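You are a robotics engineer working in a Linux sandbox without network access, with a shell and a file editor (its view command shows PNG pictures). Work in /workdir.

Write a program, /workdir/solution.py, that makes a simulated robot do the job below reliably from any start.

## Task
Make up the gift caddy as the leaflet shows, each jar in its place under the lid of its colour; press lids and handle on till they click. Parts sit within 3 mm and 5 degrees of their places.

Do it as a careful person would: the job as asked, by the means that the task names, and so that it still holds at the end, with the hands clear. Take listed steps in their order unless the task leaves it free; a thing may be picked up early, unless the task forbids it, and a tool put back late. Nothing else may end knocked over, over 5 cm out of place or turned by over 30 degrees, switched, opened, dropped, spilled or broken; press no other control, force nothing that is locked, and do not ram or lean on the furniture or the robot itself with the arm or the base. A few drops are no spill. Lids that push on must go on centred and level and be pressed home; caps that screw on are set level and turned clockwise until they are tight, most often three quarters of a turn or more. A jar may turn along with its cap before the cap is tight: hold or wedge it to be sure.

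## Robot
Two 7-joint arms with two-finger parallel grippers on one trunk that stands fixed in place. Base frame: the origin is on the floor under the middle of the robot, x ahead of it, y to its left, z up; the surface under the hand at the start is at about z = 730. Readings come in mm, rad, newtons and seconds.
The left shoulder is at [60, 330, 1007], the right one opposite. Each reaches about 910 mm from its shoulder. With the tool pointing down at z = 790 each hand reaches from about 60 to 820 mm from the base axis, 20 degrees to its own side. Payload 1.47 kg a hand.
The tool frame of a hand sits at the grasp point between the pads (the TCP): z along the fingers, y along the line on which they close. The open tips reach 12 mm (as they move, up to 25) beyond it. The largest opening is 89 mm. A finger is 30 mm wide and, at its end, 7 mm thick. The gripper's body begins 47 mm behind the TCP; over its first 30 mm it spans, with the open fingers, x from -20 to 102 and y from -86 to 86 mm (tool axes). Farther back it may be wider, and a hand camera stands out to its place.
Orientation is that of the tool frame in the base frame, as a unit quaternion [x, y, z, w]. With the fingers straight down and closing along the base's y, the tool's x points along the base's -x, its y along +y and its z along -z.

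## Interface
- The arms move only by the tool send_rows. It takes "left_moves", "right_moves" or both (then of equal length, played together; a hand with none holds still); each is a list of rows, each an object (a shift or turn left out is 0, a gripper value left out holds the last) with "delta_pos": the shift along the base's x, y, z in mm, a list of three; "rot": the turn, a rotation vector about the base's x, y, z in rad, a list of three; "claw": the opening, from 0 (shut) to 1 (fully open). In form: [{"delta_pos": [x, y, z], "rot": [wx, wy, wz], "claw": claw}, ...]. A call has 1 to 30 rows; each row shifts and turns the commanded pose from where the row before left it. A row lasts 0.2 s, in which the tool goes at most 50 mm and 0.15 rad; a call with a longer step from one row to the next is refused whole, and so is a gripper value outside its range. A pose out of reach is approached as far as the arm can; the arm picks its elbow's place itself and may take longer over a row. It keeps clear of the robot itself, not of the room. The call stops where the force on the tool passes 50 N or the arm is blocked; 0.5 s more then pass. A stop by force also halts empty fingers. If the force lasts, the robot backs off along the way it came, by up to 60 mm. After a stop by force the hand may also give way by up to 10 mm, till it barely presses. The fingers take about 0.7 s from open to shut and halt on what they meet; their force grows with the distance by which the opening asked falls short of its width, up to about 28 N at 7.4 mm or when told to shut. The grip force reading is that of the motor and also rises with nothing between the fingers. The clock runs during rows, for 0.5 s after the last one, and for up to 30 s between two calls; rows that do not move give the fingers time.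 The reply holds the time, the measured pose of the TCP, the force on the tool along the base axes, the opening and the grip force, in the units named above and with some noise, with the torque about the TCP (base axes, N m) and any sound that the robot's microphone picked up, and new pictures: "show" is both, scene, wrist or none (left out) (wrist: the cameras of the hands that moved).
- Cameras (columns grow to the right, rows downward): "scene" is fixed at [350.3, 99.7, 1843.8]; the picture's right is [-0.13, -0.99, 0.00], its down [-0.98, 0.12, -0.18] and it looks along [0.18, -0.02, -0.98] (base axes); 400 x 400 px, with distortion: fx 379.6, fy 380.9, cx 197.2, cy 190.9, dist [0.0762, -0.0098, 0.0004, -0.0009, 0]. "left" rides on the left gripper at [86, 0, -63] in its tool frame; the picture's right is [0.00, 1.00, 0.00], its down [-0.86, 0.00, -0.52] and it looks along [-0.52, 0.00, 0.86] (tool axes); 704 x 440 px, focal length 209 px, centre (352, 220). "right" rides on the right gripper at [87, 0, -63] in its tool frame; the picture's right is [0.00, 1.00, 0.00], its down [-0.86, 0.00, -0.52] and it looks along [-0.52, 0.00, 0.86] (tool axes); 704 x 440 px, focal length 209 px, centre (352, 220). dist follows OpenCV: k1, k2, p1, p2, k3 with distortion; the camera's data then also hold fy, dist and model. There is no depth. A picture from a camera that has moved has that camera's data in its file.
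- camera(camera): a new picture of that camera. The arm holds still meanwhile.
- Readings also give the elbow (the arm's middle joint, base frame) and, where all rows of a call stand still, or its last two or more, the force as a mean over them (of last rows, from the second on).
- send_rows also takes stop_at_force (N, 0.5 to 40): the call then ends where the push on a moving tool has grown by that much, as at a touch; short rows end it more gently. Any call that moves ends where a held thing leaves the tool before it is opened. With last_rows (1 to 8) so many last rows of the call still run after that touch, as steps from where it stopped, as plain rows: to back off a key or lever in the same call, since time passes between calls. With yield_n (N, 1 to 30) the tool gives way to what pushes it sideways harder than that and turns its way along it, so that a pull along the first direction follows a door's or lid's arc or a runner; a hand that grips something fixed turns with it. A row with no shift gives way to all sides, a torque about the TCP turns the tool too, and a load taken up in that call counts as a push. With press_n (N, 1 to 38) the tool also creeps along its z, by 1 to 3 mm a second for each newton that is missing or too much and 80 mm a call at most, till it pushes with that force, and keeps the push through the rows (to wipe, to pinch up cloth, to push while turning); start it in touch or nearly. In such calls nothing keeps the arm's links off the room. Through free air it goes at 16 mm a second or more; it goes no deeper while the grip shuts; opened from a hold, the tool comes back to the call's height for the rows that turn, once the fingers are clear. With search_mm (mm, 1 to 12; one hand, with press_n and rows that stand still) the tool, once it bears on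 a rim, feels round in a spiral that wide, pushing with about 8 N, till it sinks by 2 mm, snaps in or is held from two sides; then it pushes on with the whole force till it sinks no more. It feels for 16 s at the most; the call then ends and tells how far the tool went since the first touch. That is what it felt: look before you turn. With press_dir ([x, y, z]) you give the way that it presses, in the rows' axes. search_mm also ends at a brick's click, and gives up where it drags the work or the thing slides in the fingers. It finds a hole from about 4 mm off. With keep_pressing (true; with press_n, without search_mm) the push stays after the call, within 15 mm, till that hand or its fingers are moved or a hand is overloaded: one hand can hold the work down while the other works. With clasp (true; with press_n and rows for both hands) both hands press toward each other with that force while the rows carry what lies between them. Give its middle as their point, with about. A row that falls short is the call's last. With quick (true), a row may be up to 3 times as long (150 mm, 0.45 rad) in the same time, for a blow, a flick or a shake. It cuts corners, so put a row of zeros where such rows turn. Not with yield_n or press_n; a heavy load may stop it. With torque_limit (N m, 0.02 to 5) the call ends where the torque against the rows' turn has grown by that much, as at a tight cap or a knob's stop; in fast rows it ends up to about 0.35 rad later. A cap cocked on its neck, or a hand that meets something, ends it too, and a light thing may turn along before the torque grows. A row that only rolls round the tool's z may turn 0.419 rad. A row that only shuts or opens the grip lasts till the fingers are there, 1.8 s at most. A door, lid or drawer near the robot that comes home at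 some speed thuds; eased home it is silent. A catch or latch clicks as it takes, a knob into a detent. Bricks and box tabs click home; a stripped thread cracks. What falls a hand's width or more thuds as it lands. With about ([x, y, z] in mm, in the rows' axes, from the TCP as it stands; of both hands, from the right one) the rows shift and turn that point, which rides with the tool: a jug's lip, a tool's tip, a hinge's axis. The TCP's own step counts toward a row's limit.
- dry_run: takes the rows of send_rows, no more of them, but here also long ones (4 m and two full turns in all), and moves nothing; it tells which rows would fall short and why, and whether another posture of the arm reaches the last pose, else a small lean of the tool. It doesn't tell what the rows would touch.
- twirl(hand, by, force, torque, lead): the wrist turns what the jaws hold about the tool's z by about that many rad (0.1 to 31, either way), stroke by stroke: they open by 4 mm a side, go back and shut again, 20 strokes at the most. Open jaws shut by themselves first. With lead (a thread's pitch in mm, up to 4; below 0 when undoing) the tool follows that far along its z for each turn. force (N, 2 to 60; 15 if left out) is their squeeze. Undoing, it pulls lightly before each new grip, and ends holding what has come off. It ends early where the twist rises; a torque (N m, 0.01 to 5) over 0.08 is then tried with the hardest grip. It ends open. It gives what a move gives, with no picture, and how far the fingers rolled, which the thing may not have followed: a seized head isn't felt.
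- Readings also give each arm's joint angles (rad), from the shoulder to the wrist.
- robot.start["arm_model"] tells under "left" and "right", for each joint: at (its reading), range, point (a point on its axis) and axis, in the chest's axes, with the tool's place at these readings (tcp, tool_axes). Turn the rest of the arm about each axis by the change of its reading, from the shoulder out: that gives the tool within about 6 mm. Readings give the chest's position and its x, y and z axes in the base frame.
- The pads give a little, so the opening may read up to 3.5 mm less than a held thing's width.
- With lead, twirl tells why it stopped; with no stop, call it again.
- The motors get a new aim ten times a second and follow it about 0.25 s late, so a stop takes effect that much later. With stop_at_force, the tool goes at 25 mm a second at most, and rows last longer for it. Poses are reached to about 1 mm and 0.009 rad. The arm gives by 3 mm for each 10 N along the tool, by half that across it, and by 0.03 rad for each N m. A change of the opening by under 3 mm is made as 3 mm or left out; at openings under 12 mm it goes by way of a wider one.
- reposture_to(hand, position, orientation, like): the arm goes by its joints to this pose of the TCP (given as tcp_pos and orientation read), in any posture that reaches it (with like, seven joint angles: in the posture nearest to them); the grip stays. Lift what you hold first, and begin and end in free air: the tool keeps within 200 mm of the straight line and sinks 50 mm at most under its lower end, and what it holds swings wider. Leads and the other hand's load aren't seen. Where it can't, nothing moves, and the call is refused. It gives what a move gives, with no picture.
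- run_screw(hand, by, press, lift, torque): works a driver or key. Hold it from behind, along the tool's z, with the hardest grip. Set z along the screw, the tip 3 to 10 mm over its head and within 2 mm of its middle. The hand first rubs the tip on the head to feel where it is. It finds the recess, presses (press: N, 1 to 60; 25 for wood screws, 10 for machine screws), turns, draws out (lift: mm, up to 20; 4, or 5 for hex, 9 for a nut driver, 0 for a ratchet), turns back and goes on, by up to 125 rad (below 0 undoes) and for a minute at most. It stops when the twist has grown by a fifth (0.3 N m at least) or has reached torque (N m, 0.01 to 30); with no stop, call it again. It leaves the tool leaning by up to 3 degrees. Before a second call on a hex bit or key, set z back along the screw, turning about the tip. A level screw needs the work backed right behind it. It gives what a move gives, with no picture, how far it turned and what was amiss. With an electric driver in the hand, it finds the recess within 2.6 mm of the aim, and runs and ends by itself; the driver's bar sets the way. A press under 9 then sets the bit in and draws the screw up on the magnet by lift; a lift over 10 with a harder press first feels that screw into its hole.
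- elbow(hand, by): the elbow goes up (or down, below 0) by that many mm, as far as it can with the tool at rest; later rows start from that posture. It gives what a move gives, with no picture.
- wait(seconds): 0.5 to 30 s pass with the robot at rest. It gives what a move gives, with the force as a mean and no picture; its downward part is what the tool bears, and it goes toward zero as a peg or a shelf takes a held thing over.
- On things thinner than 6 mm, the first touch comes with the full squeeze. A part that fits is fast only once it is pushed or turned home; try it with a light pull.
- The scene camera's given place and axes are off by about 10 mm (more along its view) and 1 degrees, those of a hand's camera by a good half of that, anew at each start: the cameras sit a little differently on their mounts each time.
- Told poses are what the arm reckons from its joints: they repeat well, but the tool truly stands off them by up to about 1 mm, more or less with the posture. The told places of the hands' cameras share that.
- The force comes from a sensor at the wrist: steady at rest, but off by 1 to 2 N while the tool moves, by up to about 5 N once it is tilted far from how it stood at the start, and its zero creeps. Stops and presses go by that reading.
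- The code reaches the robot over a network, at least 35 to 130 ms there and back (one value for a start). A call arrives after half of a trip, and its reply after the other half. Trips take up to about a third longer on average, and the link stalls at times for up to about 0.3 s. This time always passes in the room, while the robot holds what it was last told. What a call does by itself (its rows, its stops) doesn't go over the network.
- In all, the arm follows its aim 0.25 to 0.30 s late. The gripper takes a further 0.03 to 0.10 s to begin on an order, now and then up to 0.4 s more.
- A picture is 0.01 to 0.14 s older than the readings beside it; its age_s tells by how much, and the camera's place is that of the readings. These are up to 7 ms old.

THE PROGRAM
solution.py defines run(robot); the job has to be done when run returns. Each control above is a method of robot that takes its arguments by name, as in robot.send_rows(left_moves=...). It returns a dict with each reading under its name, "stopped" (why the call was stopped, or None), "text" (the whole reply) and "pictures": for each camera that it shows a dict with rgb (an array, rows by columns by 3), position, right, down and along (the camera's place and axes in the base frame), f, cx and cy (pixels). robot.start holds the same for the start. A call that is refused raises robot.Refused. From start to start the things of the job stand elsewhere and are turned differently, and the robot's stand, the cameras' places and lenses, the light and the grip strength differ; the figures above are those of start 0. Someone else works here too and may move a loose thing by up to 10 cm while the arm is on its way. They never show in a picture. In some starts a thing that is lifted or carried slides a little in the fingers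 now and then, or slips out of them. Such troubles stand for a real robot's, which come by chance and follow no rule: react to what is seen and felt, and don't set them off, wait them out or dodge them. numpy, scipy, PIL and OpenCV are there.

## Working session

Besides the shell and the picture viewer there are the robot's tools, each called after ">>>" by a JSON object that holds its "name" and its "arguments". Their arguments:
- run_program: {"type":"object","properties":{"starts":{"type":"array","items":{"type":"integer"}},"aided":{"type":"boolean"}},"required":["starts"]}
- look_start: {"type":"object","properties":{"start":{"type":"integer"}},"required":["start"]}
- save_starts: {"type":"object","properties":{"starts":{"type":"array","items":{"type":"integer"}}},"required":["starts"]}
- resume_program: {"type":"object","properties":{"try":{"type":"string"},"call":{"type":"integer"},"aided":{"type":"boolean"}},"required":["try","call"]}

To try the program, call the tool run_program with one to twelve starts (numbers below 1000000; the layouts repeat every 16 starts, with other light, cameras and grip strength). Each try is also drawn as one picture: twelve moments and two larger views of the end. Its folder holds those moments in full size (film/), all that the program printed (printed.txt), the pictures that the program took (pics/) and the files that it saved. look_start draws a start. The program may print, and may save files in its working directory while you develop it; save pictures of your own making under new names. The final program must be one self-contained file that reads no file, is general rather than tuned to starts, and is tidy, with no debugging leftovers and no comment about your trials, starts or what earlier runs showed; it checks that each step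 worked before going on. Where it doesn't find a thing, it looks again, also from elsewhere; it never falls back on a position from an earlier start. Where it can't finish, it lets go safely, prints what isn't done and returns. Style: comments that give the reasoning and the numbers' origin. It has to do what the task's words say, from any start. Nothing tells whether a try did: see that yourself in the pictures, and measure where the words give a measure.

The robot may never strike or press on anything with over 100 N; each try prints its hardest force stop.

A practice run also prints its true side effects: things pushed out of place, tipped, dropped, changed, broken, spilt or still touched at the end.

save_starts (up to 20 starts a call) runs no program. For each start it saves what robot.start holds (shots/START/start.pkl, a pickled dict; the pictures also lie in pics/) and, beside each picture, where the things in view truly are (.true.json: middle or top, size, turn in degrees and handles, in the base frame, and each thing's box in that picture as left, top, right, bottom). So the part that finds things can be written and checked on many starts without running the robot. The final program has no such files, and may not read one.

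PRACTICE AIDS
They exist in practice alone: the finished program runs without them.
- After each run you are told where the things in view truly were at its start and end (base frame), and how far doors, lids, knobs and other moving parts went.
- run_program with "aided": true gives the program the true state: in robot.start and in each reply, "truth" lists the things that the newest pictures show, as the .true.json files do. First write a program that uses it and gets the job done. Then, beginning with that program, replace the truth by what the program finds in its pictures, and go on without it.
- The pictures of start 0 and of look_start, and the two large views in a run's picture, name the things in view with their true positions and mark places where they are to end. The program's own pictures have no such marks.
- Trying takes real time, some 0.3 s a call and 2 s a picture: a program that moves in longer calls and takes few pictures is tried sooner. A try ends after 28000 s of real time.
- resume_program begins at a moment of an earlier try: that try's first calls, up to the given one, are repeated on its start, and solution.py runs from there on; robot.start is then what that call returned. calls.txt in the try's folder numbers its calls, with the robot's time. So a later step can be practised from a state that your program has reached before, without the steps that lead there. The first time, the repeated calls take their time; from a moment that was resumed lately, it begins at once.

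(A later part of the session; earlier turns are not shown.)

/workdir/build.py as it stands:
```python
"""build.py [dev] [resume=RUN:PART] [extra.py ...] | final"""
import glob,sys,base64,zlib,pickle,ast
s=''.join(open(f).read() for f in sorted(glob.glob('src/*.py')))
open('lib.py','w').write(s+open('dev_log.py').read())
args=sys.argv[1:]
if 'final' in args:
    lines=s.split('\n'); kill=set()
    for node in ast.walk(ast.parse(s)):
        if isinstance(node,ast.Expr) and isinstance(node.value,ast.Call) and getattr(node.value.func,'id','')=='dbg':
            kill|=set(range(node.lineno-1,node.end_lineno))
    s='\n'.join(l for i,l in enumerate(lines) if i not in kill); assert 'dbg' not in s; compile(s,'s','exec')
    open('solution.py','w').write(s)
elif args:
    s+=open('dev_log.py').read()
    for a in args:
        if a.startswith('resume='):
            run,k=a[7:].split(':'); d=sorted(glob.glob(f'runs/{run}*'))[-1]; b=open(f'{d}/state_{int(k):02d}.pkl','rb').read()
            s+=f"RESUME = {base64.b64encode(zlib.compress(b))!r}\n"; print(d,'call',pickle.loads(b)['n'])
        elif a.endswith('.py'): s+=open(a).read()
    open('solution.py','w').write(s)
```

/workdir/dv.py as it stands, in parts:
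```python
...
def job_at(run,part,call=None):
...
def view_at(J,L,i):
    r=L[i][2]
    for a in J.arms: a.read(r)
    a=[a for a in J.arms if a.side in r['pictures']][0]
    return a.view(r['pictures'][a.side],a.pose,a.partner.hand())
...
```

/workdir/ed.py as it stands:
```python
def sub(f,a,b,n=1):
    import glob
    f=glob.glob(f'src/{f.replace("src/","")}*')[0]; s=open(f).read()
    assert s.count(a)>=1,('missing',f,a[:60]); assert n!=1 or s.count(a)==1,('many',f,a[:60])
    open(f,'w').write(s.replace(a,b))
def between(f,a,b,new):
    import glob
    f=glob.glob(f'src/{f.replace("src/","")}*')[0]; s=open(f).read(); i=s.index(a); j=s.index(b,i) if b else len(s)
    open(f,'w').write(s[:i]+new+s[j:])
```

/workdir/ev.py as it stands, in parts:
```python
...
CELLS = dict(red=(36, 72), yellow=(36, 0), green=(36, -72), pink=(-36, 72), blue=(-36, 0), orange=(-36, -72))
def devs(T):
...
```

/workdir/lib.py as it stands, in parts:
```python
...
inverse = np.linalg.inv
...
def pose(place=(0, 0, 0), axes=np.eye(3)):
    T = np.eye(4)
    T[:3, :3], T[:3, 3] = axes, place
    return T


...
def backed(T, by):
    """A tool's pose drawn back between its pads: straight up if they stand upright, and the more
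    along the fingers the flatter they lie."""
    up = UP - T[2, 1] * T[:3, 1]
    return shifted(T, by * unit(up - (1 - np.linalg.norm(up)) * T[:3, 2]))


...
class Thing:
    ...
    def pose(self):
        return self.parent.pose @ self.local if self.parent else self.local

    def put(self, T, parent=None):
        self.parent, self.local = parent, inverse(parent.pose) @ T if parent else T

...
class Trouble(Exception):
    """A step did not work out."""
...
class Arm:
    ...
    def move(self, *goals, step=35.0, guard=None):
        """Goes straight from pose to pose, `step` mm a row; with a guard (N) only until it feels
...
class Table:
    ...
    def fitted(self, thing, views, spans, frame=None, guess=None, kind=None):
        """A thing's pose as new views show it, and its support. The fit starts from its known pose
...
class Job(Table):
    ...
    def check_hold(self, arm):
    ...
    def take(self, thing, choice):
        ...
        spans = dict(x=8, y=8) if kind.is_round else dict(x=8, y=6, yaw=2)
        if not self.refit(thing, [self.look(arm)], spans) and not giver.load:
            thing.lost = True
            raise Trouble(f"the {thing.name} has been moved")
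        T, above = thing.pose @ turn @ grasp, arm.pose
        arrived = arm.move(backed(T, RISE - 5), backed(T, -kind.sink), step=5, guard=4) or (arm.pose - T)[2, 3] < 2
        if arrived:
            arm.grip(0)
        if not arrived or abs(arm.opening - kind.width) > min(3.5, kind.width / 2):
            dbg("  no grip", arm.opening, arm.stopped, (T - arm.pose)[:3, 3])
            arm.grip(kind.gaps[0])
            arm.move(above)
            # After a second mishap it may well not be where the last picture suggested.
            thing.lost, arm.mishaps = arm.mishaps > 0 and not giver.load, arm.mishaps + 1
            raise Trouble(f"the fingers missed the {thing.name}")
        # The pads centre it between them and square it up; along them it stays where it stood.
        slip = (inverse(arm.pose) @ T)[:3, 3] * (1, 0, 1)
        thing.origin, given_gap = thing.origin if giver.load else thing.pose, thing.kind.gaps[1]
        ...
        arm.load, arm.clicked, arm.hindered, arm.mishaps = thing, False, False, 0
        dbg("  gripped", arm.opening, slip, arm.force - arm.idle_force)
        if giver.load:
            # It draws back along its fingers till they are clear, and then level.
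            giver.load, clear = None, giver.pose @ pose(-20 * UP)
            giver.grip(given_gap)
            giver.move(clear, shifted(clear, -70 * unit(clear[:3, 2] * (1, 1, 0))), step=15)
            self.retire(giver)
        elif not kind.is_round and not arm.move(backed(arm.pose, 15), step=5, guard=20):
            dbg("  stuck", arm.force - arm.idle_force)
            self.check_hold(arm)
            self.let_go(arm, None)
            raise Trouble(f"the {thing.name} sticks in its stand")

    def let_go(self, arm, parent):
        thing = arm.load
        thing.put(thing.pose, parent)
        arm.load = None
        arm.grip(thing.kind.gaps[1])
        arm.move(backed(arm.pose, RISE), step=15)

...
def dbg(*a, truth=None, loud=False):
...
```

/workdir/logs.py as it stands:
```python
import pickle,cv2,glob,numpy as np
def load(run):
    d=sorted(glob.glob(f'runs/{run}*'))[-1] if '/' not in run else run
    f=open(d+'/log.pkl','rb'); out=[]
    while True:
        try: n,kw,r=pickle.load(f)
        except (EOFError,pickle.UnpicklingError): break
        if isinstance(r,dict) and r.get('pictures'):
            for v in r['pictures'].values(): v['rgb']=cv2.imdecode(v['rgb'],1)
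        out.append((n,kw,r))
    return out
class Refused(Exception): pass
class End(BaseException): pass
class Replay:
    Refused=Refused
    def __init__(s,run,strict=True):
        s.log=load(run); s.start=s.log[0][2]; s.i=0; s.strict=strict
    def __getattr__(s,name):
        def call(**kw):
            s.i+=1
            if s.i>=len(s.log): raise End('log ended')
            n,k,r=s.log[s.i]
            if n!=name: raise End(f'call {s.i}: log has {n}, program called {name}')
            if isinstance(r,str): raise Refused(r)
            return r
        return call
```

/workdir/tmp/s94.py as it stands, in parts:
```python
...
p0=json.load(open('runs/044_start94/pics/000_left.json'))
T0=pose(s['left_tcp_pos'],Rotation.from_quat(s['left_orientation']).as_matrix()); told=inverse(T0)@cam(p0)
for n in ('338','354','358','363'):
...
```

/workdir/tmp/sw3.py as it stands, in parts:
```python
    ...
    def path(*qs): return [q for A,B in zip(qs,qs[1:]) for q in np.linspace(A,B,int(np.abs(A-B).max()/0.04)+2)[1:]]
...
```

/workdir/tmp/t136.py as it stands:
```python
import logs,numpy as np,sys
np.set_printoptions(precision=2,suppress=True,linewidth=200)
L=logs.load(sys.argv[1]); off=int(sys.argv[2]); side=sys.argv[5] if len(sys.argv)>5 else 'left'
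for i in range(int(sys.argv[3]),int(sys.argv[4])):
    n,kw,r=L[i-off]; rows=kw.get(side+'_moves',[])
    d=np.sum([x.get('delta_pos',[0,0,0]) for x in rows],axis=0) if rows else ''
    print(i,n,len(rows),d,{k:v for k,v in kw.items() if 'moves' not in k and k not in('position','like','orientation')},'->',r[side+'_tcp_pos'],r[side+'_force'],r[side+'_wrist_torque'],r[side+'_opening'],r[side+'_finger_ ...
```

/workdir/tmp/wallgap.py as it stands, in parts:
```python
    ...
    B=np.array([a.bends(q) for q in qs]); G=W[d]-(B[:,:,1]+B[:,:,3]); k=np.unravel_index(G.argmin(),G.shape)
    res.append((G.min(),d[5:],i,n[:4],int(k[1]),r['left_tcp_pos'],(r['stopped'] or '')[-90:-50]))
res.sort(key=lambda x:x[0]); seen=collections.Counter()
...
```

```bash
cd /workdir && export PYTHONPATH=.:$PYTHONPATH && cat > tmp/e7.py <<'E'
from ed import *
sub('90','''        if not arrived or abs(arm.opening - kind.width) > min(3.5, kind.width / 2):
''','''        if not arrived or not max(kind.width - 3.5, kind.width / 2) < arm.opening < kind.width + 3.5:
''')
sub('90','''        elif not kind.is_round and not arm.move(backed(arm.pose, 15), step=5, guard=20):
            dbg("  stuck", arm.force - arm.idle_force)
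            self.check_hold(arm)
            self.let_go(arm, None)
            raise Trouble(f"the {thing.name} sticks in its stand")
''','''        elif not kind.is_round:
            self.draw_out(arm)

    def draw_out(self, arm):
        """Lifts the load out of its stand. A part that is held askew binds in its slot, so it is also
        tried 5 mm to either side: first to that to which the tips lean."""
        thing, grip = arm.load, arm.pose
        for aside in np.copysign(5, grip[2, 1]) * np.array([0, 1, -1]):
            beside = grip @ pose(aside * Y)
            if arm.move(*[beside] * bool(aside), backed(beside, 15), step=5, guard=20):
                return
            dbg("  stuck", arm.force - arm.idle_force)
            self.check_hold(arm)
        self.let_go(arm, None)
        raise Trouble(f"the {thing.name} sticks in its stand")
''')
E
python tmp/e7.py && python build.py dev resume=061_start155:15; sed -n 355,362p runs/061_start155/calls.txt
```

```text
runs/061_start155 call 349
355 685.0 s send_rows
356 686.0 s send_rows
357 687.2 s send_rows
358 688.4 s reposture_to
359 689.4 s send_rows
360 692.1 s send_rows
361 693.3 s send_rows
362 694.8 s send_rows
```

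>>> {"name": "resume_program", "arguments": {"try": "061_start155", "call": 357}}

```text
start 155: the program ran to its end; ended at 780 s after 48 calls; force stops 0; side effects: none; picture: runs/062_start155/film.png
truly, at the start (base frame, mm): gift caddy middle [725.0, 120.0, 753.0], turned -80.0 degrees; long divider middle [590.0, 130.0, 754.0], turned -90.0 degrees; short divider middle [510.0, 130.0, 754.0], turned -90.0 degrees; short divider middle [550.0, 130.0, 754.0], turned -90.0 degrees; red cracker jar middle [553.0, 287.0, 765.0], turned 68.0 degrees; yellow cracker jar middle [423.0, 244.0, 765.0], turned 3.0 degrees; green cracker jar middle [787.0, 517.0, 765.0], turned 150.0 degrees; pink cracker jar middle [604.0, 466.0, 765.0], turned 106.0 degrees; blue cracker jar middle [563.0, 382.0, 765.0], turned -111.0 degrees; orange cracker jar middle [382.0, 350.0, 765.0], turned -29.0 degrees; gift card middle [810.0, 375.0, 768.0], turned -90.0 degrees; red jar lid middle [561.0, -161.0, 737.0], turned -93.0 degrees; yellow jar lid middle [564.0, -70.0, 737.0], turned 153.0 degrees; green jar lid middle [378.0, -108.0, 737.0], turned -171.0 degrees; pink jar lid middle [419.0, 106.0, 737.0], turned 166.0 degrees; blue jar lid middle [843.0, -92.0, 737.0], turned 175.0 degrees
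truly, at the end (base frame, mm): gift caddy middle [708.0, 126.0, 753.0], turned -98.0 degrees; long divider middle [712.0, 125.0, 756.0], turned -98.0 degrees; short divider middle [708.0, 90.0, 756.0], turned -8.0 degrees; short divider middle [718.0, 161.0, 756.0], turned -8.0 degrees; red cracker jar middle [758.0, 192.0, 771.0], turned 67.0 degrees; yellow cracker jar middle [748.0, 120.0, 771.0], turned -28.0 degrees; green cracker jar middle [738.0, 50.0, 771.0], turned 134.0 degrees; pink cracker jar middle [686.0, 202.0, 771.0], turned 76.0 degrees; blue cracker jar middle [678.0, 131.0, 771.0], turned -156.0 degrees; orange cracker jar middle [666.0, 58.0, 771.0], turned -74.0 degrees; gift card middle [634.0, 136.0, 768.0], turned -98.0 degrees; red jar lid middle [758.0, 192.0, 803.0], turned -80.0 degrees; yellow jar lid middle [748.0, 120.0, 803.0], turned 138.0 degrees; green jar lid middle [738.0, 50.0, 803.0], turned -154.0 degrees; pink jar lid middle [686.0, 202.0, 803.0], turned 151.0 degrees; blue jar lid middle [678.0, 131.0, 803.0], turned -156.0 degrees
397 t780 cpu 5
```

```bash
cd /workdir && cat runs/062_start155/dbg.txt; export PYTHONPATH=.:$PYTHONPATH; python tmp/t136.py 062_start155 0 1 12
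```

```text
349     0 handle: right cost 32.9 tilt 45 x -38 yaw 0 -> 84 [ 0.5  0.2 -0.5  2.2 -1.6 -0.   1.6]
349     0 card: left cost 25.6 tilt 13 x 28 yaw -91 -> -98 [-0.   0.9  0.   1.1  0.   0.9 -1.6]
351   690   fit card: 0.44 [-4.9 -3.4  0. ] [ 0.   0.   0.7]
353   694   gripped 3.4 [ 0.   0.   0.3] [ 2.8 -0.1 -0.4]
354   695   stuck [ 3.4  0.  -1.7]
361   709   in hand 2 0.62 0.61  [-0.2 -1.9 -4.1]
361   709   held
361   709   fit caddy: 0.78 [ 0.4  0.5  0. ] [ 0.   0.   0.5]
363   718   entered True [ 2.5  1.9  7.3] [-0.1  0.1 -0.2]
364   719   flush [ 0.2  2.2  6.4] [-1.  -2.6  0.6] False
365   725   level [-1.7  1.5  1.9] [-1.2 -3.3  0.6] False
366   726   lowered [ 0.5  1.8 -1.5] [ 0.2 -2.3  0.9] False
370   731   fit caddy: 0.66 [ 0.5  1.6  0. ] [ 0.   0.  -0.5]
370   731   low, high 0.69 0.45
370   731   fit card: 0.67 [-0.2  0.3  0.5] [ 0.1  0.2 -0. ]
370   731 handle: right cost 32.0 tilt 45 x -38 yaw 0 -> 82 [ 0.5  0.2 -0.5  2.2 -1.6 -0.   1.6]
376   741   fit handle: 0.77 [-0.4  0.3  0. ] [ 0.   0.  -0.1]
378   745   gripped 16.0 [-0.5  0.  -0.8] [-0.1  0.1  0.3]
384   759   in hand 2 0.69 0.69  [ 0.2  1.5  1.3]
384   759   held
384   759   fit handle: 0.69 [-0.   0.1  0. ] [-0. -0. -0.]
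384   759   fit caddy: 0.74 [-0.3 -0.2  0. ] [ 0.   0.  -0.1]
387   765   lowered [-0.2  0.2  3.7] [ 0.1  0.7  1.2] True
388   766    press [-0.7  1.4  3.5] [ 0.3  0.4 -0.2] False
389   767    press [-0.4  1.4  7.7] [ 0.3  0.3 -0.3] False
390   768    press [-0.5  0.7 10.4] [ 0.3  0.  -0.5] False
391   768    press [-0.7 -0.4 14. ] [ 0.4  0.1 -0.5] False
392   769    [heard] snap
392   769    press [-0.6  1.8 16. ] [ 0.   0.9 -1.2] True
397   780 cpu 5
1 reposture_to 0  {'hand': 'left'} -> [794.7, 349.2, 859.8] [-0.2, -0.5, -0.1] [0.06, -0.04, 0.01] 23.9 0.0  None
2 send_rows 2 [0 0 0] {'show': 'wrist'} -> [794.7, 349.2, 859.8] [-0.3, -0.3, 0.0] [0.03, -0.05, 0.01] 23.9 0.0  None
3 send_rows 10 [  5.68  -3.22 -43.6 ] {'stop_at_force': 4} -> [800.2, 346.2, 816.4] [-0.4, -0.5, -0.1] [0.06, -0.05, 0.01] 23.9 0.1  None
4 send_rows 1 [0 0 0] {} -> [800.8, 346.0, 816.6] [2.5, -0.4, -0.4] [0.07, 0.07, -0.04] 3.4 25.5  None
5 send_rows 3 [-3.43 -0.01 14.6 ] {'stop_at_force': 20} -> [800.7, 346.1, 816.9] [3.1, -0.3, -1.7] [0.02, 0.07, -0.05] 3.4 25.0 stopped in row 3 (left hand): the force on the tool changed by as much as was asked; the commanded pose now li None
6 send_rows 5 [ 1.53 -0.09 15.45] {'stop_at_force': 20} -> [800.7, 345.9, 832.2] [-2.4, -0.4, -1.1] [0.08, 0.12, 0.0] 3.0 24.2  None
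7 send_rows 15 [-170.7  -238.83   88.8 ] {} -> [630.5, 107.6, 922.5] [0.2, 0.0, 0.2] [0.0, 0.02, 0.0] 2.3 24.7  None
8 send_rows 2 [0 0 0] {'show': 'wrist'} -> [630.4, 107.7, 921.9] [0.3, 0.1, 0.2] [-0.02, 0.04, -0.01] 2.3 24.6  None
9 reposture_to 0  {'hand': 'right'} -> [630.4, 107.7, 921.9] [0.4, 0.2, 0.1] [-0.02, 0.06, -0.01] 2.3 25.1  None
10 send_rows 0  {} -> [630.5, 107.7, 921.9] [0.5, 0.4, 0.0] [-0.05, 0.09, 0.0] 2.3 25.1  None
11 send_rows 0  {} -> [630.4, 107.6, 921.9] [0.6, 0.1, -0.1] [-0.02, 0.09, 0.0] 2.3 24.5  None
```

```bash
cd /workdir && cp -r src old/src_062 && ls tmp/e0*.txt; cat tmp/endt.py; for f in tmp/e0*.txt; do echo $f; python tmp/endt.py $f; done | tail -70; grep -n "blue lid\|orange lid\|card\|miss\|entered\|flush\|level\|lowered" runs/061_start156/dbg.txt | tail -32
```

```text
tmp/e038.txt
tmp/e039.txt
tmp/e040.txt
tmp/e053.txt
import re,sys,numpy as np
sys.path.insert(0,'.')
from ev import devs
np.set_printoptions(precision=1,suppress=True)
N=['gift caddy','long divider','short divider','short divider']+[c+' cracker jar' for c in 'red yellow green pink blue orange'.split()]+['gift card']
for line in open(sys.argv[1]):
    s,yaw,*v=line.split(); v=np.array(v,float).reshape(-1,2); Z=[753,756,756,756]+[771]*6+[768]
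    T=[dict(name=n,centre=[*p,z],yaw=float(yaw)) for n,p,z in zip(N,v,Z)]
    D=devs(T); n,x=max(D,key=lambda a:np.linalg.norm(a[1])); print(s,n,x,round(np.linalg.norm(x),1))
tmp/e038.txt
58 pinj [ 0.9 -1.2  0. ] 1.5
59 grej [-1.4 -0.   0. ] 1.4
60 yelj [-1.3  0.2  0. ] 1.3
61 gifc [-1.7 -0.2  0. ] 1.7
62 bluj [-0.1  1.9  0. ] 1.9
63 gifc [-2.   0.5  0. ] 2.1
64 bluj [0.5 1.7 0. ] 1.8
65 grej [1.5 1.2 0. ] 2.0
66 grej [1.4 1.  0. ] 1.8
67 yelj [-1.5 -1.3  0. ] 1.9
68 yelj [1.5 0.6 0. ] 1.6
69 redj [1.1 1.7 0. ] 2.0
tmp/e039.txt
70 oraj [-1.9 -0.1  0. ] 1.9
71 grej [1.4 2.1 0. ] 2.5
72 gifc [-2.1 -0.1  0. ] 2.1
73 oraj [ 0.7 -1.   0. ] 1.2
74 yelj [-0.5  1.8  0. ] 1.9
75 bluj [-0.2  2.2  0. ] 2.3
76 redj [-1.5  0.9  0. ] 1.7
77 gifc [-0.4 -1.7  0. ] 1.7
78 oraj [-1.7 -0.3  0. ] 1.7
79 yelj [-0.5  1.3  0. ] 1.4
80 bluj [0.5 1.9 0. ] 1.9
81 grej [1. 1. 0.] 1.4
tmp/e040.txt
83 bluj [ 1.5 -0.8  0. ] 1.7
84 gifc [-1.   1.8  0. ] 2.1
85 grej [1.4 1.3 0. ] 1.9
86 yelj [0.1 1.1 0. ] 1.1
87 yelj [ 0.8 -1.2  0. ] 1.4
88 bluj [0.4 1.7 0. ] 1.7
89 yelj [ 0.9 -1.   0. ] 1.4
90 gifc [-2.  -0.4  0. ] 2.0
91 yelj [-0.7 -1.7  0. ] 1.9
92 bluj [0.2 2.  0. ] 2.0
93 yelj [-0.3  1.4  0. ] 1.4
tmp/e053.txt
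118 oraj [-1.3 -1.2  0. ] 1.8
119 bluj [1.2 1.  0. ] 1.6
120 bluj [0.4 1.8 0. ] 1.8
121 yelj [-2.2 -0.5  0. ] 2.2
122 redj [-1.2 -1.1  0. ] 1.7
123 bluj [ 1.2 -0.5  0. ] 1.3
124 yelj [-0.2 -1.   0. ] 1.0
125 oraj [-0.8 -2.   0. ] 2.2
126 redj [1.6 0.1 0. ] 1.6
127 yelj [-1.5  1.   0. ] 1.8
128 bluj [0.5 1.7 0. ] 1.8
129 gifc [-1.8 -1.1  0. ] 2.1
73:141   308   lowered [ 0.2 -0.4  0. ] [-0.2  0.1  0.5] True
81:153   334   lowered [ 0.  -0.5 -0.1] [ 0.1 -0.8  1.7] False
89:165   359   lowered [-0.9 -0.7 -0. ] [ 0.1  0.   0.9] True
98:179   387   lowered [-0.  -0.5  1.3] [-0.1  0.3  0.9] True
108:189   397   miss [ 1.   0.6 -0. ] True
115:201   423   lowered [ 0.1 -0.2  1.3] [ 0.  -0.4  2.8] False
123:209   433   miss [-0.8 -0.  -0. ] True
130:220   456   lowered [ 0.4 -0.3  1.4] [-0.4  0.1  1. ] True
140:230   468   miss [ 1.6  0.9 -0. ] True
143:236   477   miss [-1.   0.6 -0. ] True
150:248   505   lowered [-0.4  0.8  1.5] [ 0.4 -0.3  0.1] True
160:258   515   miss [-0.1 -0.4 -0. ] True
161:258   515 blue lid: left cost 11.9 tilt 22 x -2 yaw -45 -> -45 [ 0.7  0.9  0.   1.3  0.1  0.6 -0.2]
162:262   522   fit blue lid: 0.76 [ 0.   0.7  0. ] [ 0.  0.  0.]
167:269   539   lowered [ 0.8 -0.1  1.3] [ 0.  -0.2  1.3] True
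178:281   551   fit blue lid: 0.59 [ 0.  -0.1  0. ] [ 0.  0. -0.]
179:281   551   miss [-0.1  0.8 -0. ] True
180:281   551 orange lid: right cost 23.5 tilt 53 x -13 yaw -15 -> 30 [ 0.3  1.3 -0.3  0.9 -0.7  0.3  1.3]
181:286   560   fit orange lid: 0.85 [-0.6 -1.7  0. ] [ 0.  0.  0.]
186:293   576   lowered [ 0.8  0.4  1.3] [-0.3  0.   3.1] False
194:302   585   fit orange lid: 0.85 [-0.1 -1.   0. ] [ 0.  0. -0.]
195:302   585   miss [ 0.2  1.4  0. ] True
197:308   596   fit orange lid: 0.94 [ 0.   0.6  0. ] [ 0.  0.  0.]
198:308   596   miss [-0.  -0.6  0. ] True
199:308   596 card: left cost 25.3 tilt 13 x 28 yaw -91 -> -96 [ 0.   0.9 -0.   1.1 -0.   0.9 -1.5]
200:312   604   fit card: 0.68 [ 1.3 -1.8  0. ] [ 0.   0.   0.5]
205:322   629   entered True [ 2.4  2.2  7.1] [-0.8  0.2 -0.1]
206:323   631   flush [-0.8  2.2  7.1] [-1.5 -2.8  1.2] False
207:324   637   level [-0.4  2.3  1.2] [-2.7 -2.7  0.4] False
208:325   638   lowered [ 1.2  0.6 -0.7] [-0.6 -3.3  0.8] False
211:329   643   fit card: 0.84 [ 0.5  0.2 -0.1] [ 0.  -0.4 -0. ]
219:346   680   lowered [-0.2 -0.2  4. ] [ 0.6  0.1  1. ] True
```

```bash
cd /workdir && export PYTHONPATH=.:$PYTHONPATH; cat dv.py | head -70; cat > tmp/jstat.py <<'E'
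import sys,glob,numpy as np,collections
from ev import devs
np.set_printoptions(precision=2,suppress=True)
N=['gift caddy','long divider','short divider','short divider']+[c+' cracker jar' for c in 'red yellow green pink blue orange'.split()]+['gift card']
A=collections.defaultdict(list)
for f in glob.glob('tmp/e0*.txt'):
  for line in open(f):
    s,yaw,*v=line.split(); v=np.array(v,float).reshape(-1,2); Z=[753,756,756,756]+[771]*6+[768]
    for n,x in devs([dict(name=n,centre=[*p,z],yaw=float(yaw)) for n,p,z in zip(N,v,Z)]): A[n].append(x[:2])
for n in A: print(n,np.mean(A[n],0),np.std(A[n],0),np.linalg.norm(A[n],axis=1).max().round(1))
E
python tmp/jstat.py; cat ev.py | head -30
```

```text
import logs,pickle,glob,numpy as np,lib
from sv import *
np.set_printoptions(precision=1,suppress=True,linewidth=190)
lib.dbg=lambda *a,**k: print('   dbg',*a)
class R:
    Refused=Exception
def job_at(run,part,call=None):
    d=sorted(glob.glob(f'runs/{run}*'))[-1]; L=logs.load(d); st=pickle.load(open(f'{d}/state_{part:02d}.pkl','rb'))
    r=R(); r.start=dict(L[0][2],**st['start']); off=0
    if L[0][2]['t']>1:
        r.start['pictures']={h: dict(position=[0,0,0],right=X,down=Y,along=UP) for h in('left','right')}
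        off=min(pickle.load(open(f,'rb'))['n'] for f in glob.glob(d+'/state_*'))
    J=Job(r); lib._restore(J,st); L=[None]*off+L
    for a in J.arms:
        if a.white is None and not off: a.white=white_of([view_at(J,L,i) for i in [i for i in range(1,45) if isinstance(L[i][2],dict) and list(L[i][2].get('pictures') or ())==[a.side]][:7]])
    for a in J.arms: a.read(L[call or st['n']][2])
    return J,L
def view_at(J,L,i):
    r=L[i][2]
    for a in J.arms: a.read(r)
    a=[a for a in J.arms if a.side in r['pictures']][0]
    return a.view(r['pictures'][a.side],a.pose,a.partner.hand())
def rows(L,i,side='left'):
    p=np.array(L[i-1][2][side+'_tcp_pos']); print('from',p)
    for row in L[i][1][side+'_moves']:
        p=p+row.get('delta_pos',0); print(p,np.degrees(row.get('rot',0)))
    r=L[i][2]; print('->',r[side+'_tcp_pos'],r[side+'_force'],r[side+'_joint angles'],r[side+'_elbow'],r['stopped'])
KINDS=dict(jar=JARS,lid=LIDS,card=CARDS,handle=HANDLES,caddy=CADDIES)
def fits(run,key):
    d=sorted(glob.glob(f'runs/{run}*'))[-1]; L=logs.load(d); f=open(d+'/fits.pkl','rb'); out=[]
    off=0 if L[0][2]['t']<1 else min(pickle.load(open(g,'rb'))['n'] for g in glob.glob(d+'/state_*'))
    while True:
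        try: r=pickle.load(f)
        except EOFError: break
        if not r['name'].endswith(key): continue
        r['views']=[View(L[n-off][2]['pictures'][side],cam,[Solid(*b) for b in blind]) for n,side,cam,blind in r['views'] if not r.update(n=n)]
        r['others']=[Solid(*b) for b in r['others']]; r['run']=run
        k=key.replace('jar','cracker'); h=dict(caddy=23,divider=20,cracker=35,lid=7,card=34,handle=72)[k]; r['mid']=np.array([-4*(k=='caddy'),0,h])
        c=[t for t in r['truth'] if k in t['name'] and (key not in('jar','lid') or r['name'].split()[0] in t['name'])]
        r['true']=min(c,key=lambda t:np.linalg.norm(carry(r['T'],r['mid'])-t['centre'])) if c else None
        out.append(r)
    return out
def redo(r,shape,spans=None):
    frame=r['T'] if r['frame'] is None else r['frame']; local=inverse(frame)@r['T']
    T,s=fit(shape.moved(local),frame,r['views'],spans or r['spans'],r['others']); T=T@local
    return T,s,(carry(T,r['mid'])-r['true']['centre'] if r['true'] else np.full(3,np.nan))
def world(s):
    st=pickle.load(open(f'tmp/world{s}.pkl','rb')); r=R(); r.start=dict(st['first'],pictures={h: dict(position=[0,0,0],right=X,down=Y,along=UP) for h in('left','right')})
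    J=Job(r); lib._restore(J,st)
    for a in J.arms: a.pose,a.joints,a.opening=a.rest,a.rest_joints,88.8
    return J
lond [-0.24 -0.13] [0.45 0.44] 1.4
shod [-0.05  0.  ] [0.45 0.48] 1.5
redj [-0.14 -0.01] [0.75 0.67] 2.0
yelj [-0.37  0.19] [0.72 0.9 ] 2.2
grej [0.07 0.36] [0.67 0.7 ] 2.5
pinj [-0.27  0.02] [0.67 0.73] 1.9
bluj [0.2 0.5] [0.69 0.9 ] 2.3
oraj [-0.49 -0.05] [0.68 0.7 ] 2.2
gifc [-0.65 -0.05] [0.59 0.67] 2.1
"""ev.py RUN...: deviations (caddy frame) of the end state from end_truth.pkl"""
import glob,sys,pickle,numpy as np,os
CELLS = dict(red=(36, 72), yellow=(36, 0), green=(36, -72), pink=(-36, 72), blue=(-36, 0), orange=(-36, -72))
def devs(T):
    c=[t for t in T if t['name']=='gift caddy']
    if not c: return None
    c=c[0]; items=[]
    a=np.radians(c['yaw']+90); R=np.array([[np.cos(a),-np.sin(a)],[np.sin(a),np.cos(a)]]); o=np.array(c['centre'][:2])+R@(4.5,0)
    for t in T:
        n=t['name']; p=(np.array(t['centre'][:2])-o)@R; z=t['centre'][2]
        if 'long' in n: w=(0,0,756)
        elif 'short' in n: w=(0,36*np.sign(p[1]),756)
        elif 'lid' in n: w=(*CELLS[n.split()[0]],803)
        elif 'jar' in n: w=(*CELLS[n.split()[0]],771)
        elif 'card' in n: w=(-78.5,0,768)
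        elif 'handle' in n: w=(0,0,z)
        else: continue
        items.append((n[:3]+n.split()[-1][0],np.array(w,float),np.r_[p,z]-w))
    # the told yaw is rounded to a degree: refine it from the parts
    A=[(w,d) for n,w,d in items if np.linalg.norm(d)<6]
    if len(A)>4:
        k=np.clip(sum(w[0]*d[1]-w[1]*d[0] for w,d in A)/sum(w[0]**2+w[1]**2 for w,d in A),-.009,.009)
        items=[(n,w,d-k*np.array([-w[1],w[0],0])) for n,w,d in items]
    return [(n,d) for n,w,d in items]
if __name__=='__main__':
  np.set_printoptions(precision=1,suppress=True)
  for d in sorted(sum((glob.glob(f'runs/{p}*') for p in sys.argv[1:]),[])):
    if not os.path.exists(d+'/end_truth.pkl'): continue
    D=devs(pickle.load(open(d+'/end_truth.pkl','rb')))
    if D is None: print(d[5:],'no caddy'); continue
```

```bash
cd /workdir && export PYTHONPATH=.:$PYTHONPATH; cat > tmp/b156.py <<'E'
from dv import *
J,L=job_at('061_start156',16)
lib.dbg=lambda *a,**k:None
pics=[i for i in range(278,len(L)) if isinstance(L[i][2],dict) and L[i][2].get('pictures')]
C=J.caddy.pose.copy()
for i in pics:
    v=view_at(J,L,i); side=list(L[i][2]['pictures'])[0]
    J.caddy.put(C)
    T,s=J.fitted(J.caddy,[v],dict(x=5,y=5,yaw=2))
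    if s<0.3: continue
    J.caddy.put(T); out=[]
    for lid in J.lids:
        P,s2=J.fitted(lid,[v],dict(x=6,y=6))
        out.append(f"{lid.name[:3]} {(inverse(T)@P-lid.seat)[:2,3]} {s2:.1f}")
    print(i,side,round(s,2),' '.join(out))
for i in range(320,331):
    r=L[i][2]; P=pose(r['left_tcp_pos'],Rotation.from_quat(r['left_orientation']).as_matrix())
    print(i,L[i][0],(inverse(C)@P)[:3,3],r['left_opening'],np.array(r['left_force']),np.array(r['left_wrist_torque']))
E
python tmp/b156.py
```

```text
281 left 0.7 red [-0.2 -0.4] 0.7 yel [0.8 1.1] 0.7 gre [ 3.3 -0.4] 0.8 pin [-0.1  0.2] 0.6 blu [ 0.2 -0.9] 0.6 ora [1.7 5.2] 0.4
290 right 0.72 red [0.4 0.8] 0.9 yel [1.5 1.4] 0.9 gre [3.2 1. ] 0.7 pin [0.2 1.3] 0.8 blu [0.1 0.1] 0.7 ora [-5.2  0.6] 0.3
302 right 0.93 red [0.  0.3] 0.9 yel [1.1 1.3] 0.8 gre [3.  0.7] 0.7 pin [0.  0.8] 0.8 blu [ 0.5 -0.4] 0.9 ora [-0.1 -1.3] 0.8
308 right 0.92 red [0.1 0.5] 0.9 yel [1.1 1.3] 0.8 gre [3.  0.6] 0.8 pin [0.2 1. ] 0.8 blu [ 0.4 -0.3] 0.8 ora [0.  0.5] 0.9
312 left 0.66 red [-0.6 -2.4] 0.7 yel [0.8 0.1] 0.0 gre [ 1.  -0.5] 0.0 pin [-0.5  0.3] 0.6 blu [ 0.2 -0.8] 0.0 ora [-0.   0.6] 0.0
317 left 0.72 red [ 0.  -0.2] 0.8 yel [0.7 1.3] 0.7 gre [2.8 0.6] 0.6 pin [0.3 0.7] 0.7 blu [0.2 0.2] 0.5 ora [0.8 0.5] 0.5
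320 right 0.88 red [0.7 0.5] 0.7 yel [1.9 5.1] 0.4 gre [ 4.7 -0.3] 0.5 pin [0.8 0.6] 0.8 blu [ 2.1 -2. ] 0.4 ora [1.5 0.5] 0.9
328 left 0.73 red [0.3 0.9] 0.8 yel [1.6 1.3] 0.6 gre [3.  0.9] 0.5 pin [1.5 1.5] 0.8 blu [3.5 0.1] 0.6 ora [0.8 0.5] 0.4
329 right 0.92 red [ 1.2 -0.4] 0.8 yel [2.1 0.2] 0.8 gre [ 1.  -0.5] 0.0 pin [0.9 0.3] 0.8 blu [ 3.5 -0.5] 0.8 ora [0.7 0.1] 0.8
335 right 0.91 red [-0.1  1.1] 0.8 yel [1.  2.3] 0.7 gre [2.9 1.8] 0.8 pin [0.1 0.4] 0.0 blu [2.7 0.8] 0.8 ora [0.  1.8] 0.7
340 right 0.71 red [0.4 0.2] 0.6 yel [0.9 0.9] 0.7 gre [ 1.  -0.5] 0.0 pin [-0.3  0.6] 0.6 blu [ 2.3 -0.1] 0.5 ora [-3.7 -1.3] 0.8
343 left 0.71 red [ 0.  -0.5] 0.7 yel [1.7 0.2] 0.8 gre [ 4.3 -0. ] 0.8 pin [0.5 0.5] 0.6 blu [ 2.9 -0.7] 0.7 ora [0.5 0.4] 0.6
320 send_rows [-78.7 -28.8 191.5] 2.3 [ 0.2 -0.6 -0.3] [ 0.1  0.  -0. ]
321 send_rows [-84.2 -17.  117.9] 2.3 [ 0.5 -0.7 -0.6] [ 0.1  0.1 -0. ]
322 send_rows [-76.7 -18.2 106.2] 2.6 [-0.3 -0.3 -0.6] [ 0.   0.1 -0. ]
323 send_rows [-76.4 -13.8 106.4] 2.6 [-1.  -3.3  0.7] [-0.1  0.1  0. ]
324 send_rows [-76.3 -26.1  97.2] 2.6 [-2.2 -3.2 -0.1] [-0.   0.2 -0.1]
325 send_rows [-77.7 -26.9  93.9] 2.3 [-0.1 -3.8  0.3] [-0.1  0.1 -0. ]
326 send_rows [-77.5 -25.7  92.8] 12.9 [ 0.4 -0.5 -0.6] [ 0.1  0.1 -0. ]
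327 send_rows [-78.1 -25.7 137.1] 12.9 [ 0.7 -0.5 -1. ] [ 0.1  0.1 -0. ]
328 send_rows [-77.8 -25.8 137.6] 12.9 [ 0.4 -0.5 -0.5] [ 0.1  0.1 -0. ]
329 send_rows [-78.  -25.6 137.6] 12.9 [ 0.4 -0.4 -0.5] [ 0.1  0.1 -0. ]
330 reposture_to [-406.5  193.   250.5] 12.9 [ 0.3 -0.8 -0.4] [0.1 0.  0. ]
```

```bash
cd /workdir && export PYTHONPATH=.:$PYTHONPATH; ls runs/*/end_truth.pkl | sed 's/_start.*//' | sort | uniq -c | tail -20; cat logs.py; cat > tmp/shifts.py <<'E'
import glob,pickle,numpy as np,sys,os,re
np.set_printoptions(precision=1,suppress=True,linewidth=200)
from ev import CELLS
def raw(d):
    f=open(d+'/log.pkl','rb'); out=[]
    while True:
        try: n,k,r=pickle.load(f)
        except EOFError: return out
        out.append(r.get('truth') if isinstance(r,dict) and r.get('pictures') else None)
for d in sorted(sum((glob.glob(f'runs/{p}*') for p in sys.argv[1:]),[])):
    if not os.path.exists(d+'/end_truth.pkl'): continue
    L=raw(d); marks={}
    for f in glob.glob(d+'/state_*'): marks[int(f[-6:-4])]=pickle.load(open(f,'rb'))['n']
    if min(marks)>0: continue
    last={}; out=[]
    for i,T in enumerate(L+[pickle.load(open(d+'/end_truth.pkl','rb'))]):
        if not T: continue
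        c=[t for t in T if t['name']=='gift caddy']
        if not c: continue
        c=c[0]; a=np.radians(c['yaw']+90); R=np.array([[np.cos(a),-np.sin(a)],[np.sin(a),np.cos(a)]]); o=np.array(c['centre'][:2])+R@(4.5,0)
        step=max([k for k in marks if marks[k]<i],default=-1)
        for j,col in enumerate(CELLS):
            t=[t for t in T if t['name']==col+' cracker jar']
            if t and step>=9+j:
                p=(np.array(t[0]['centre'][:2])-o)@R-CELLS[col]
                if step>9+j and col in last and np.linalg.norm(p-last[col])>1.1: out.append(f"{col}@{step}:{last[col]}->{p}")
                last[col]=p
    print(d[5:],*out)
E
python tmp/shifts.py 03 04 05
```

```text
      4 runs/026
      6 runs/027
      5 runs/028
      5 runs/029
      5 runs/030
      8 runs/031
     12 runs/032
      4 runs/042
      2 runs/043
      1 runs/045
      2 runs/046
      2 runs/048
      1 runs/050
      1 runs/051
      1 runs/052
      3 runs/055
      1 runs/056
      1 runs/057
      1 runs/058
      1 runs/059
import pickle,cv2,glob,numpy as np
def load(run):
    d=sorted(glob.glob(f'runs/{run}*'))[-1] if '/' not in run else run
    f=open(d+'/log.pkl','rb'); out=[]
    while True:
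        try: n,kw,r=pickle.load(f)
        except (EOFError,pickle.UnpicklingError): break
        if isinstance(r,dict) and r.get('pictures'):
            for v in r['pictures'].values(): v['rgb']=cv2.imdecode(v['rgb'],1)
        out.append((n,kw,r))
    return out
class Refused(Exception): pass
class End(BaseException): pass
class Replay:
    Refused=Refused
    def __init__(s,run,strict=True):
        s.log=load(run); s.start=s.log[0][2]; s.i=0; s.strict=strict
    def __getattr__(s,name):
        def call(**kw):
            s.i+=1
            if s.i>=len(s.log): raise End('log ended')
            n,k,r=s.log[s.i]
            if n!=name: raise End(f'call {s.i}: log has {n}, program called {name}')
            if isinstance(r,str): raise Refused(r)
            return r
        return call
030_start17
030_start19
030_start23 red@16:[ 87.5 317.5]->[ 81.5 320.8] yellow@16:[-213.   158.8]->[-214.9  156.9] green@16:[-83.1 323.9]->[-86.6 324.3] pink@16:[-267.3  -61.2]->[-266.5  -65.3] blue@16:[-120.7  252.5]->[-124.2  250.9] orange@16:[-230.7  251.6]->[-232.9  248.1]
030_start28 red@16:[-81.4 144.9]->[-78.8 147.5] yellow@16:[-374.2  122.8]->[-373.1  130.5] green@16:[-21.1 403.8]->[-16.5 405.4] pink@16:[-180.7   33.4]->[-180.   39.] blue@16:[-273.9   35.3]->[-274.4   42.5] orange@16:[-110.6  380.8]->[-106.3  385.2]
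030_start30
031_start38 red@15:[ 0.9 -1.8]->[-0.4 -1.1] yellow@15:[ 1.3 -0. ]->[0.3 0.5] pink@15:[0.1 0.3]->[-1.1 -0.2] blue@15:[ 0.1 -1. ]->[1.7 0.8] orange@15:[-0.3 -0.4]->[0.8 0. ]
031_start39 red@15:[-0.5 -1.2]->[-0.9  0.5] green@15:[ 1.1 -1.7]->[ 1.3 -0. ] pink@15:[0.1 0.5]->[-1.2 -0. ] orange@15:[-1.3 -0.1]->[-0.2  0.3]
031_start40
031_start41 red@15:[-0.8 -1.6]->[-1.9 -0.8] blue@15:[-1.7 -0.1]->[-0.9  1.1]
031_start42 orange@15:[-0.5  0. ]->[-1.5  1. ] green@16:[-1.5  0. ]->[-0.5 -1. ]
031_start43
031_start44 red@15:[0.1 0.6]->[-1.   1.5] yellow@15:[-0.3  0.2]->[-1.4  1.1] orange@15:[-0.2  0.3]->[-1.3  1.2] yellow@16:[-1.4  1.1]->[-0.3  0.9] green@16:[-0.7 -0.2]->[1.5 0.6] blue@16:[0.3 0.7]->[ 1.4 -0.7] orange@16:[-1.3  1.2]->[ 1.1 -0.2]
031_start45
032_start46 pink@15:[-0.3  0.2]->[-1.3 -1.3] blue@15:[-0.5 -0.3]->[ 0.7 -1.5] orange@15:[-1.3  1.1]->[-0.7 -0.7]
032_start47 orange@15:[-0.8 -0.4]->[0.5 0. ]
032_start48 pink@15:[-0.5 -1. ]->[0.5 0. ]
032_start49
032_start50
032_start51 green@15:[-1.2 -0.3]->[0.  0.4] blue@15:[-0.5  0.4]->[ 0.5 -0.1] orange@15:[-1.3  0.4]->[-0.  -0.1]
032_start52
032_start53 red@15:[-0.2  1.3]->[-1.2  0.3] green@15:[1.3 1.3]->[0.3 0.3] pink@15:[ 0.7 -0.5]->[-0.3 -1.4] blue@15:[0.5 0.5]->[-0.5 -0.4] yellow@16:[-0.5 -0.7]->[0.5 0. ] green@16:[0.3 0.3]->[1.5 1. ] blue@16:[-0.5 -0.4]->[0.5 0. ] orange@16:[-0.8  0.6]->[0.5 0. ]
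032_start54 red@15:[0.5 0.1]->[-0.8  0.9] green@15:[0.7 1.6]->[1.9 2.3] pink@15:[1.1 0.5]->[-0.2 -0. ] blue@15:[-0.3  1. ]->[-0.1 -0.6] orange@15:[-1.4  0.4]->[-0.2 -0.2] red@16:[-0.8  0.9]->[-1.5 -0.3]
032_start55 green@15:[-1.1  0.2]->[ 0.3 -0.1] pink@15:[-0.   1.5]->[-1.2 -0. ] blue@15:[0.3 1.3]->[ 0.4 -0.3] orange@15:[-1.3 -0.1]->[-0.1 -0.7]
032_start56
032_start57
042_start0
042_start3
042_start5
042_start8
043_start0
043_start5
045_start94 blue@15:[0.9 2.2]->[-0.3  2.9]
046_start104 orange@15:[-0.  -0.1]->[-1.   0.8]
046_start94 green@15:[1.2 1.4]->[0.5 0.2]
048_start108 red@15:[-1.3 -3.3]->[-0.3 -4.2] red@16:[-0.3 -4.2]->[-1.4 -3.5] green@16:[0.9 0.3]->[2.1 1.1] pink@16:[1.  1.6]->[-0.3  1.1] orange@16:[-1.4  0.9]->[-0.2  0.3]
048_start113 red@16:[-0.1 -1.9]->[-1.3 -1.2] green@16:[-0.4 -0.1]->[0.9 0.6] pink@16:[-1.2 -1.6]->[-2.4 -2.2] blue@16:[-1.2  1.3]->[-2.2  0.6] orange@16:[-2.3 -1. ]->[-1.3 -0.6]
055_start131 red@15:[ 1.3 -0.3]->[-1.   0.4] yellow@15:[ 0.5 -1.3]->[-0.5 -0.6] pink@15:[1.2 0.5]->[-1.  -0.1] blue@15:[1.5 0.5]->[ 0.5 -0.1]
055_start136
055_start140
```

```bash
cd /workdir && export PYTHONPATH=.:$PYTHONPATH; cat > tmp/b2.py <<'E'
from dv import *
import sys,os,re
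lib.dbg=lambda *a,**k:None
for d in sorted(sum((glob.glob(f'runs/{p}*') for p in sys.argv[1:]),[])):
    if not os.path.exists(d+'/state_16.pkl'): continue
    marks={int(f[-6:-4]):pickle.load(open(f,'rb'))['n'] for f in glob.glob(d+'/state_*')}
    J,L=job_at(d[5:],16); C=J.caddy.pose.copy()
    ent=[int(l.split()[0]) for l in open(d+'/dbg.txt') if 'entered True' in l][-1]
    pics=[i for i in range(marks[14],len(L)) if isinstance(L[i][2],dict) and L[i][2].get('pictures') and 'scene' not in L[i][2]['pictures']]
    def meas(i):
        v=view_at(J,L,i); J.caddy.put(C); T,s=J.fitted(J.caddy,[v],dict(x=5,y=5,yaw=2)); J.caddy.put(T)
        P,s2=J.fitted(J.lids[4],[v],dict(x=6,y=6)); return (inverse(T)@P-J.lids[4].seat)[:2,3],min(s,s2)
    before=meas([i for i in pics if i<=marks[15]][-1]); aft=[meas(i) for i in pics if i>ent][:3]
    r=L[ent+4][2]; P=inverse(C)@pose(r['left_tcp_pos'])
    print(d[5:],before[0],round(before[1],1),'|',*[f'{a} {s:.1f}' for a,s in aft],'| tcp',P[:3,3],r['left_opening'],flush=True)
E
python tmp/b2.py 060 061
```

```text
060_start131 [-0.7  0.8] 0.8 | [0.9 0.9] 0.7 [ 0.5 -0.3] 0.7 [-0.   1.4] 0.8 | tcp [-78.2 -24.2  92.6] 12.9
060_start140 [-1.8  1.2] 0.7 | [-1.2  0.2] 0.5 [-0.3  0.6] 0.7 [-0.8  1.5] 0.7 | tcp [-78.1 -27.8  92.9] 12.9
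060_start142 [-0.   1.7] 0.4 | [1.1 2.1] 0.8 [1.1 0.9] 0.8 [-0.4  0.5] 0.0 | tcp [-77.9 -27.4  92.6] 12.7
060_start144 [0.7 1.3] 0.6 | [1.8 1.9] 0.8 [1.6 1.4] 0.8 [0.8 2.6] 0.7 | tcp [-77.1 -25.4  92.3] 12.9
060_start145 [0.4 1. ] 0.7 | [1.5 1.1] 0.7 [ 2.2 -0.1] 0.7 [1.2 1.7] 0.7 | tcp [-79.3 -24.6  91.8] 12.8
060_start146 [0.9 0.7] 0.6 | [1.9 0.1] 0.5 [ 1.5 -0.6] 0.8 [-0.2 -0.8] 0.0 | tcp [-79.4  31.2  92.2] 12.9
060_start147 [ 0.4 -0.9] 0.6 | [ 1.  -0.3] 0.7 [ 2.2 -0.9] 0.7 [ 0.4 -0.2] 0.0 | tcp [-77.8 -25.4  92.2] 12.7
060_start148 [1.2 1.1] 0.4 | [1.8 0.7] 0.6 [ 2.3 -0.2] 0.8 [0.8 1.6] 0.6 | tcp [-78.2  27.9  92.9] 12.7
060_start149 [0.3 0.1] 0.6 | [1.6 0.8] 0.8 [1.9 0.1] 0.8 [1.4 0.7] 0.7 | tcp [-77.4 -24.8  90.9] 12.9
060_start150 [2.  0.3] 0.6 | [2.4 0.7] 0.7 [ 3.  -0.1] 0.8 [2.2 0.7] 0.7 | tcp [-77.6 -26.4  92.8] 12.8
061_start136 [-0.5  2.5] 0.6 | [2.5 1.9] 0.7 [2.6 0.2] 0.8 [1.5 2.1] 0.8 | tcp [-78.4 -26.8  94.1] 12.8
061_start143 [-1.   0.8] 0.5 | [-0.2 -0.2] 0.3 [-0.4 -0.2] 0.8 [-1.1  1.3] 0.7 | tcp [-78.8  29.1  92.3] 12.8
061_start151 [-0.6  0.2] 0.5 | [1.6 1.2] 0.7 [ 2.2 -0.2] 0.7 [1.  2.2] 0.8 | tcp [-78.1 -24.3  92.8] 12.9
061_start152 [0.4 0.3] 0.7 | [1.7 0.4] 0.8 [ 1.5 -0.6] 0.8 [1.4 1.2] 0.8 | tcp [-77.8 -26.4  93.3] 12.7
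061_start153 [0.2 0.1] 0.7 | [2.8 0.8] 0.7 [2.5 0. ] 0.8 [2.2 1.2] 0.7 | tcp [-78.4 -25.2  91.5] 12.9
061_start154 [-0.5  0.3] 0.4 | [1.4 0.9] 0.8 [1.4 0.5] 0.8 [0.8 1.3] 0.8 | tcp [-78.2 -29.9  93.2] 12.7
061_start156 [ 0.4 -0.3] 0.8 | [3.5 0.1] 0.6 [ 3.5 -0.5] 0.8 [2.7 0.8] 0.8 | tcp [-77.5 -25.7  92.8] 12.9
061_start157 [-0.2  0.1] 0.6 | [ 2.6 -0.2] 0.6 [ 1.7 -1.9] 0.9 [ 1.6 -0.9] 0.9 | tcp [-78.8 -25.3  92.8] 12.7
061_start158 [0.1 0.5] 0.5 | [1.2 1.4] 0.7 [2.2 0.7] 0.7 [0.8 2.9] 0.9 | tcp [-77.6 -28.3  91.9] 12.9
061_start159 [-0.1 -0.1] 0.6 | [-0.7 -1.8] 0.7 [-0.1 -0.2] 0.8 [-0.9  0.2] 0.0 | tcp [-79.3  26.1  93.4] 12.9
061_start160 [1.4 2.3] 0.4 | [2.4 3. ] 0.7 [3.1 2. ] 0.8 [2.2 4.6] 0.6 | tcp [-78.  -26.8  90.6] 12.7
```

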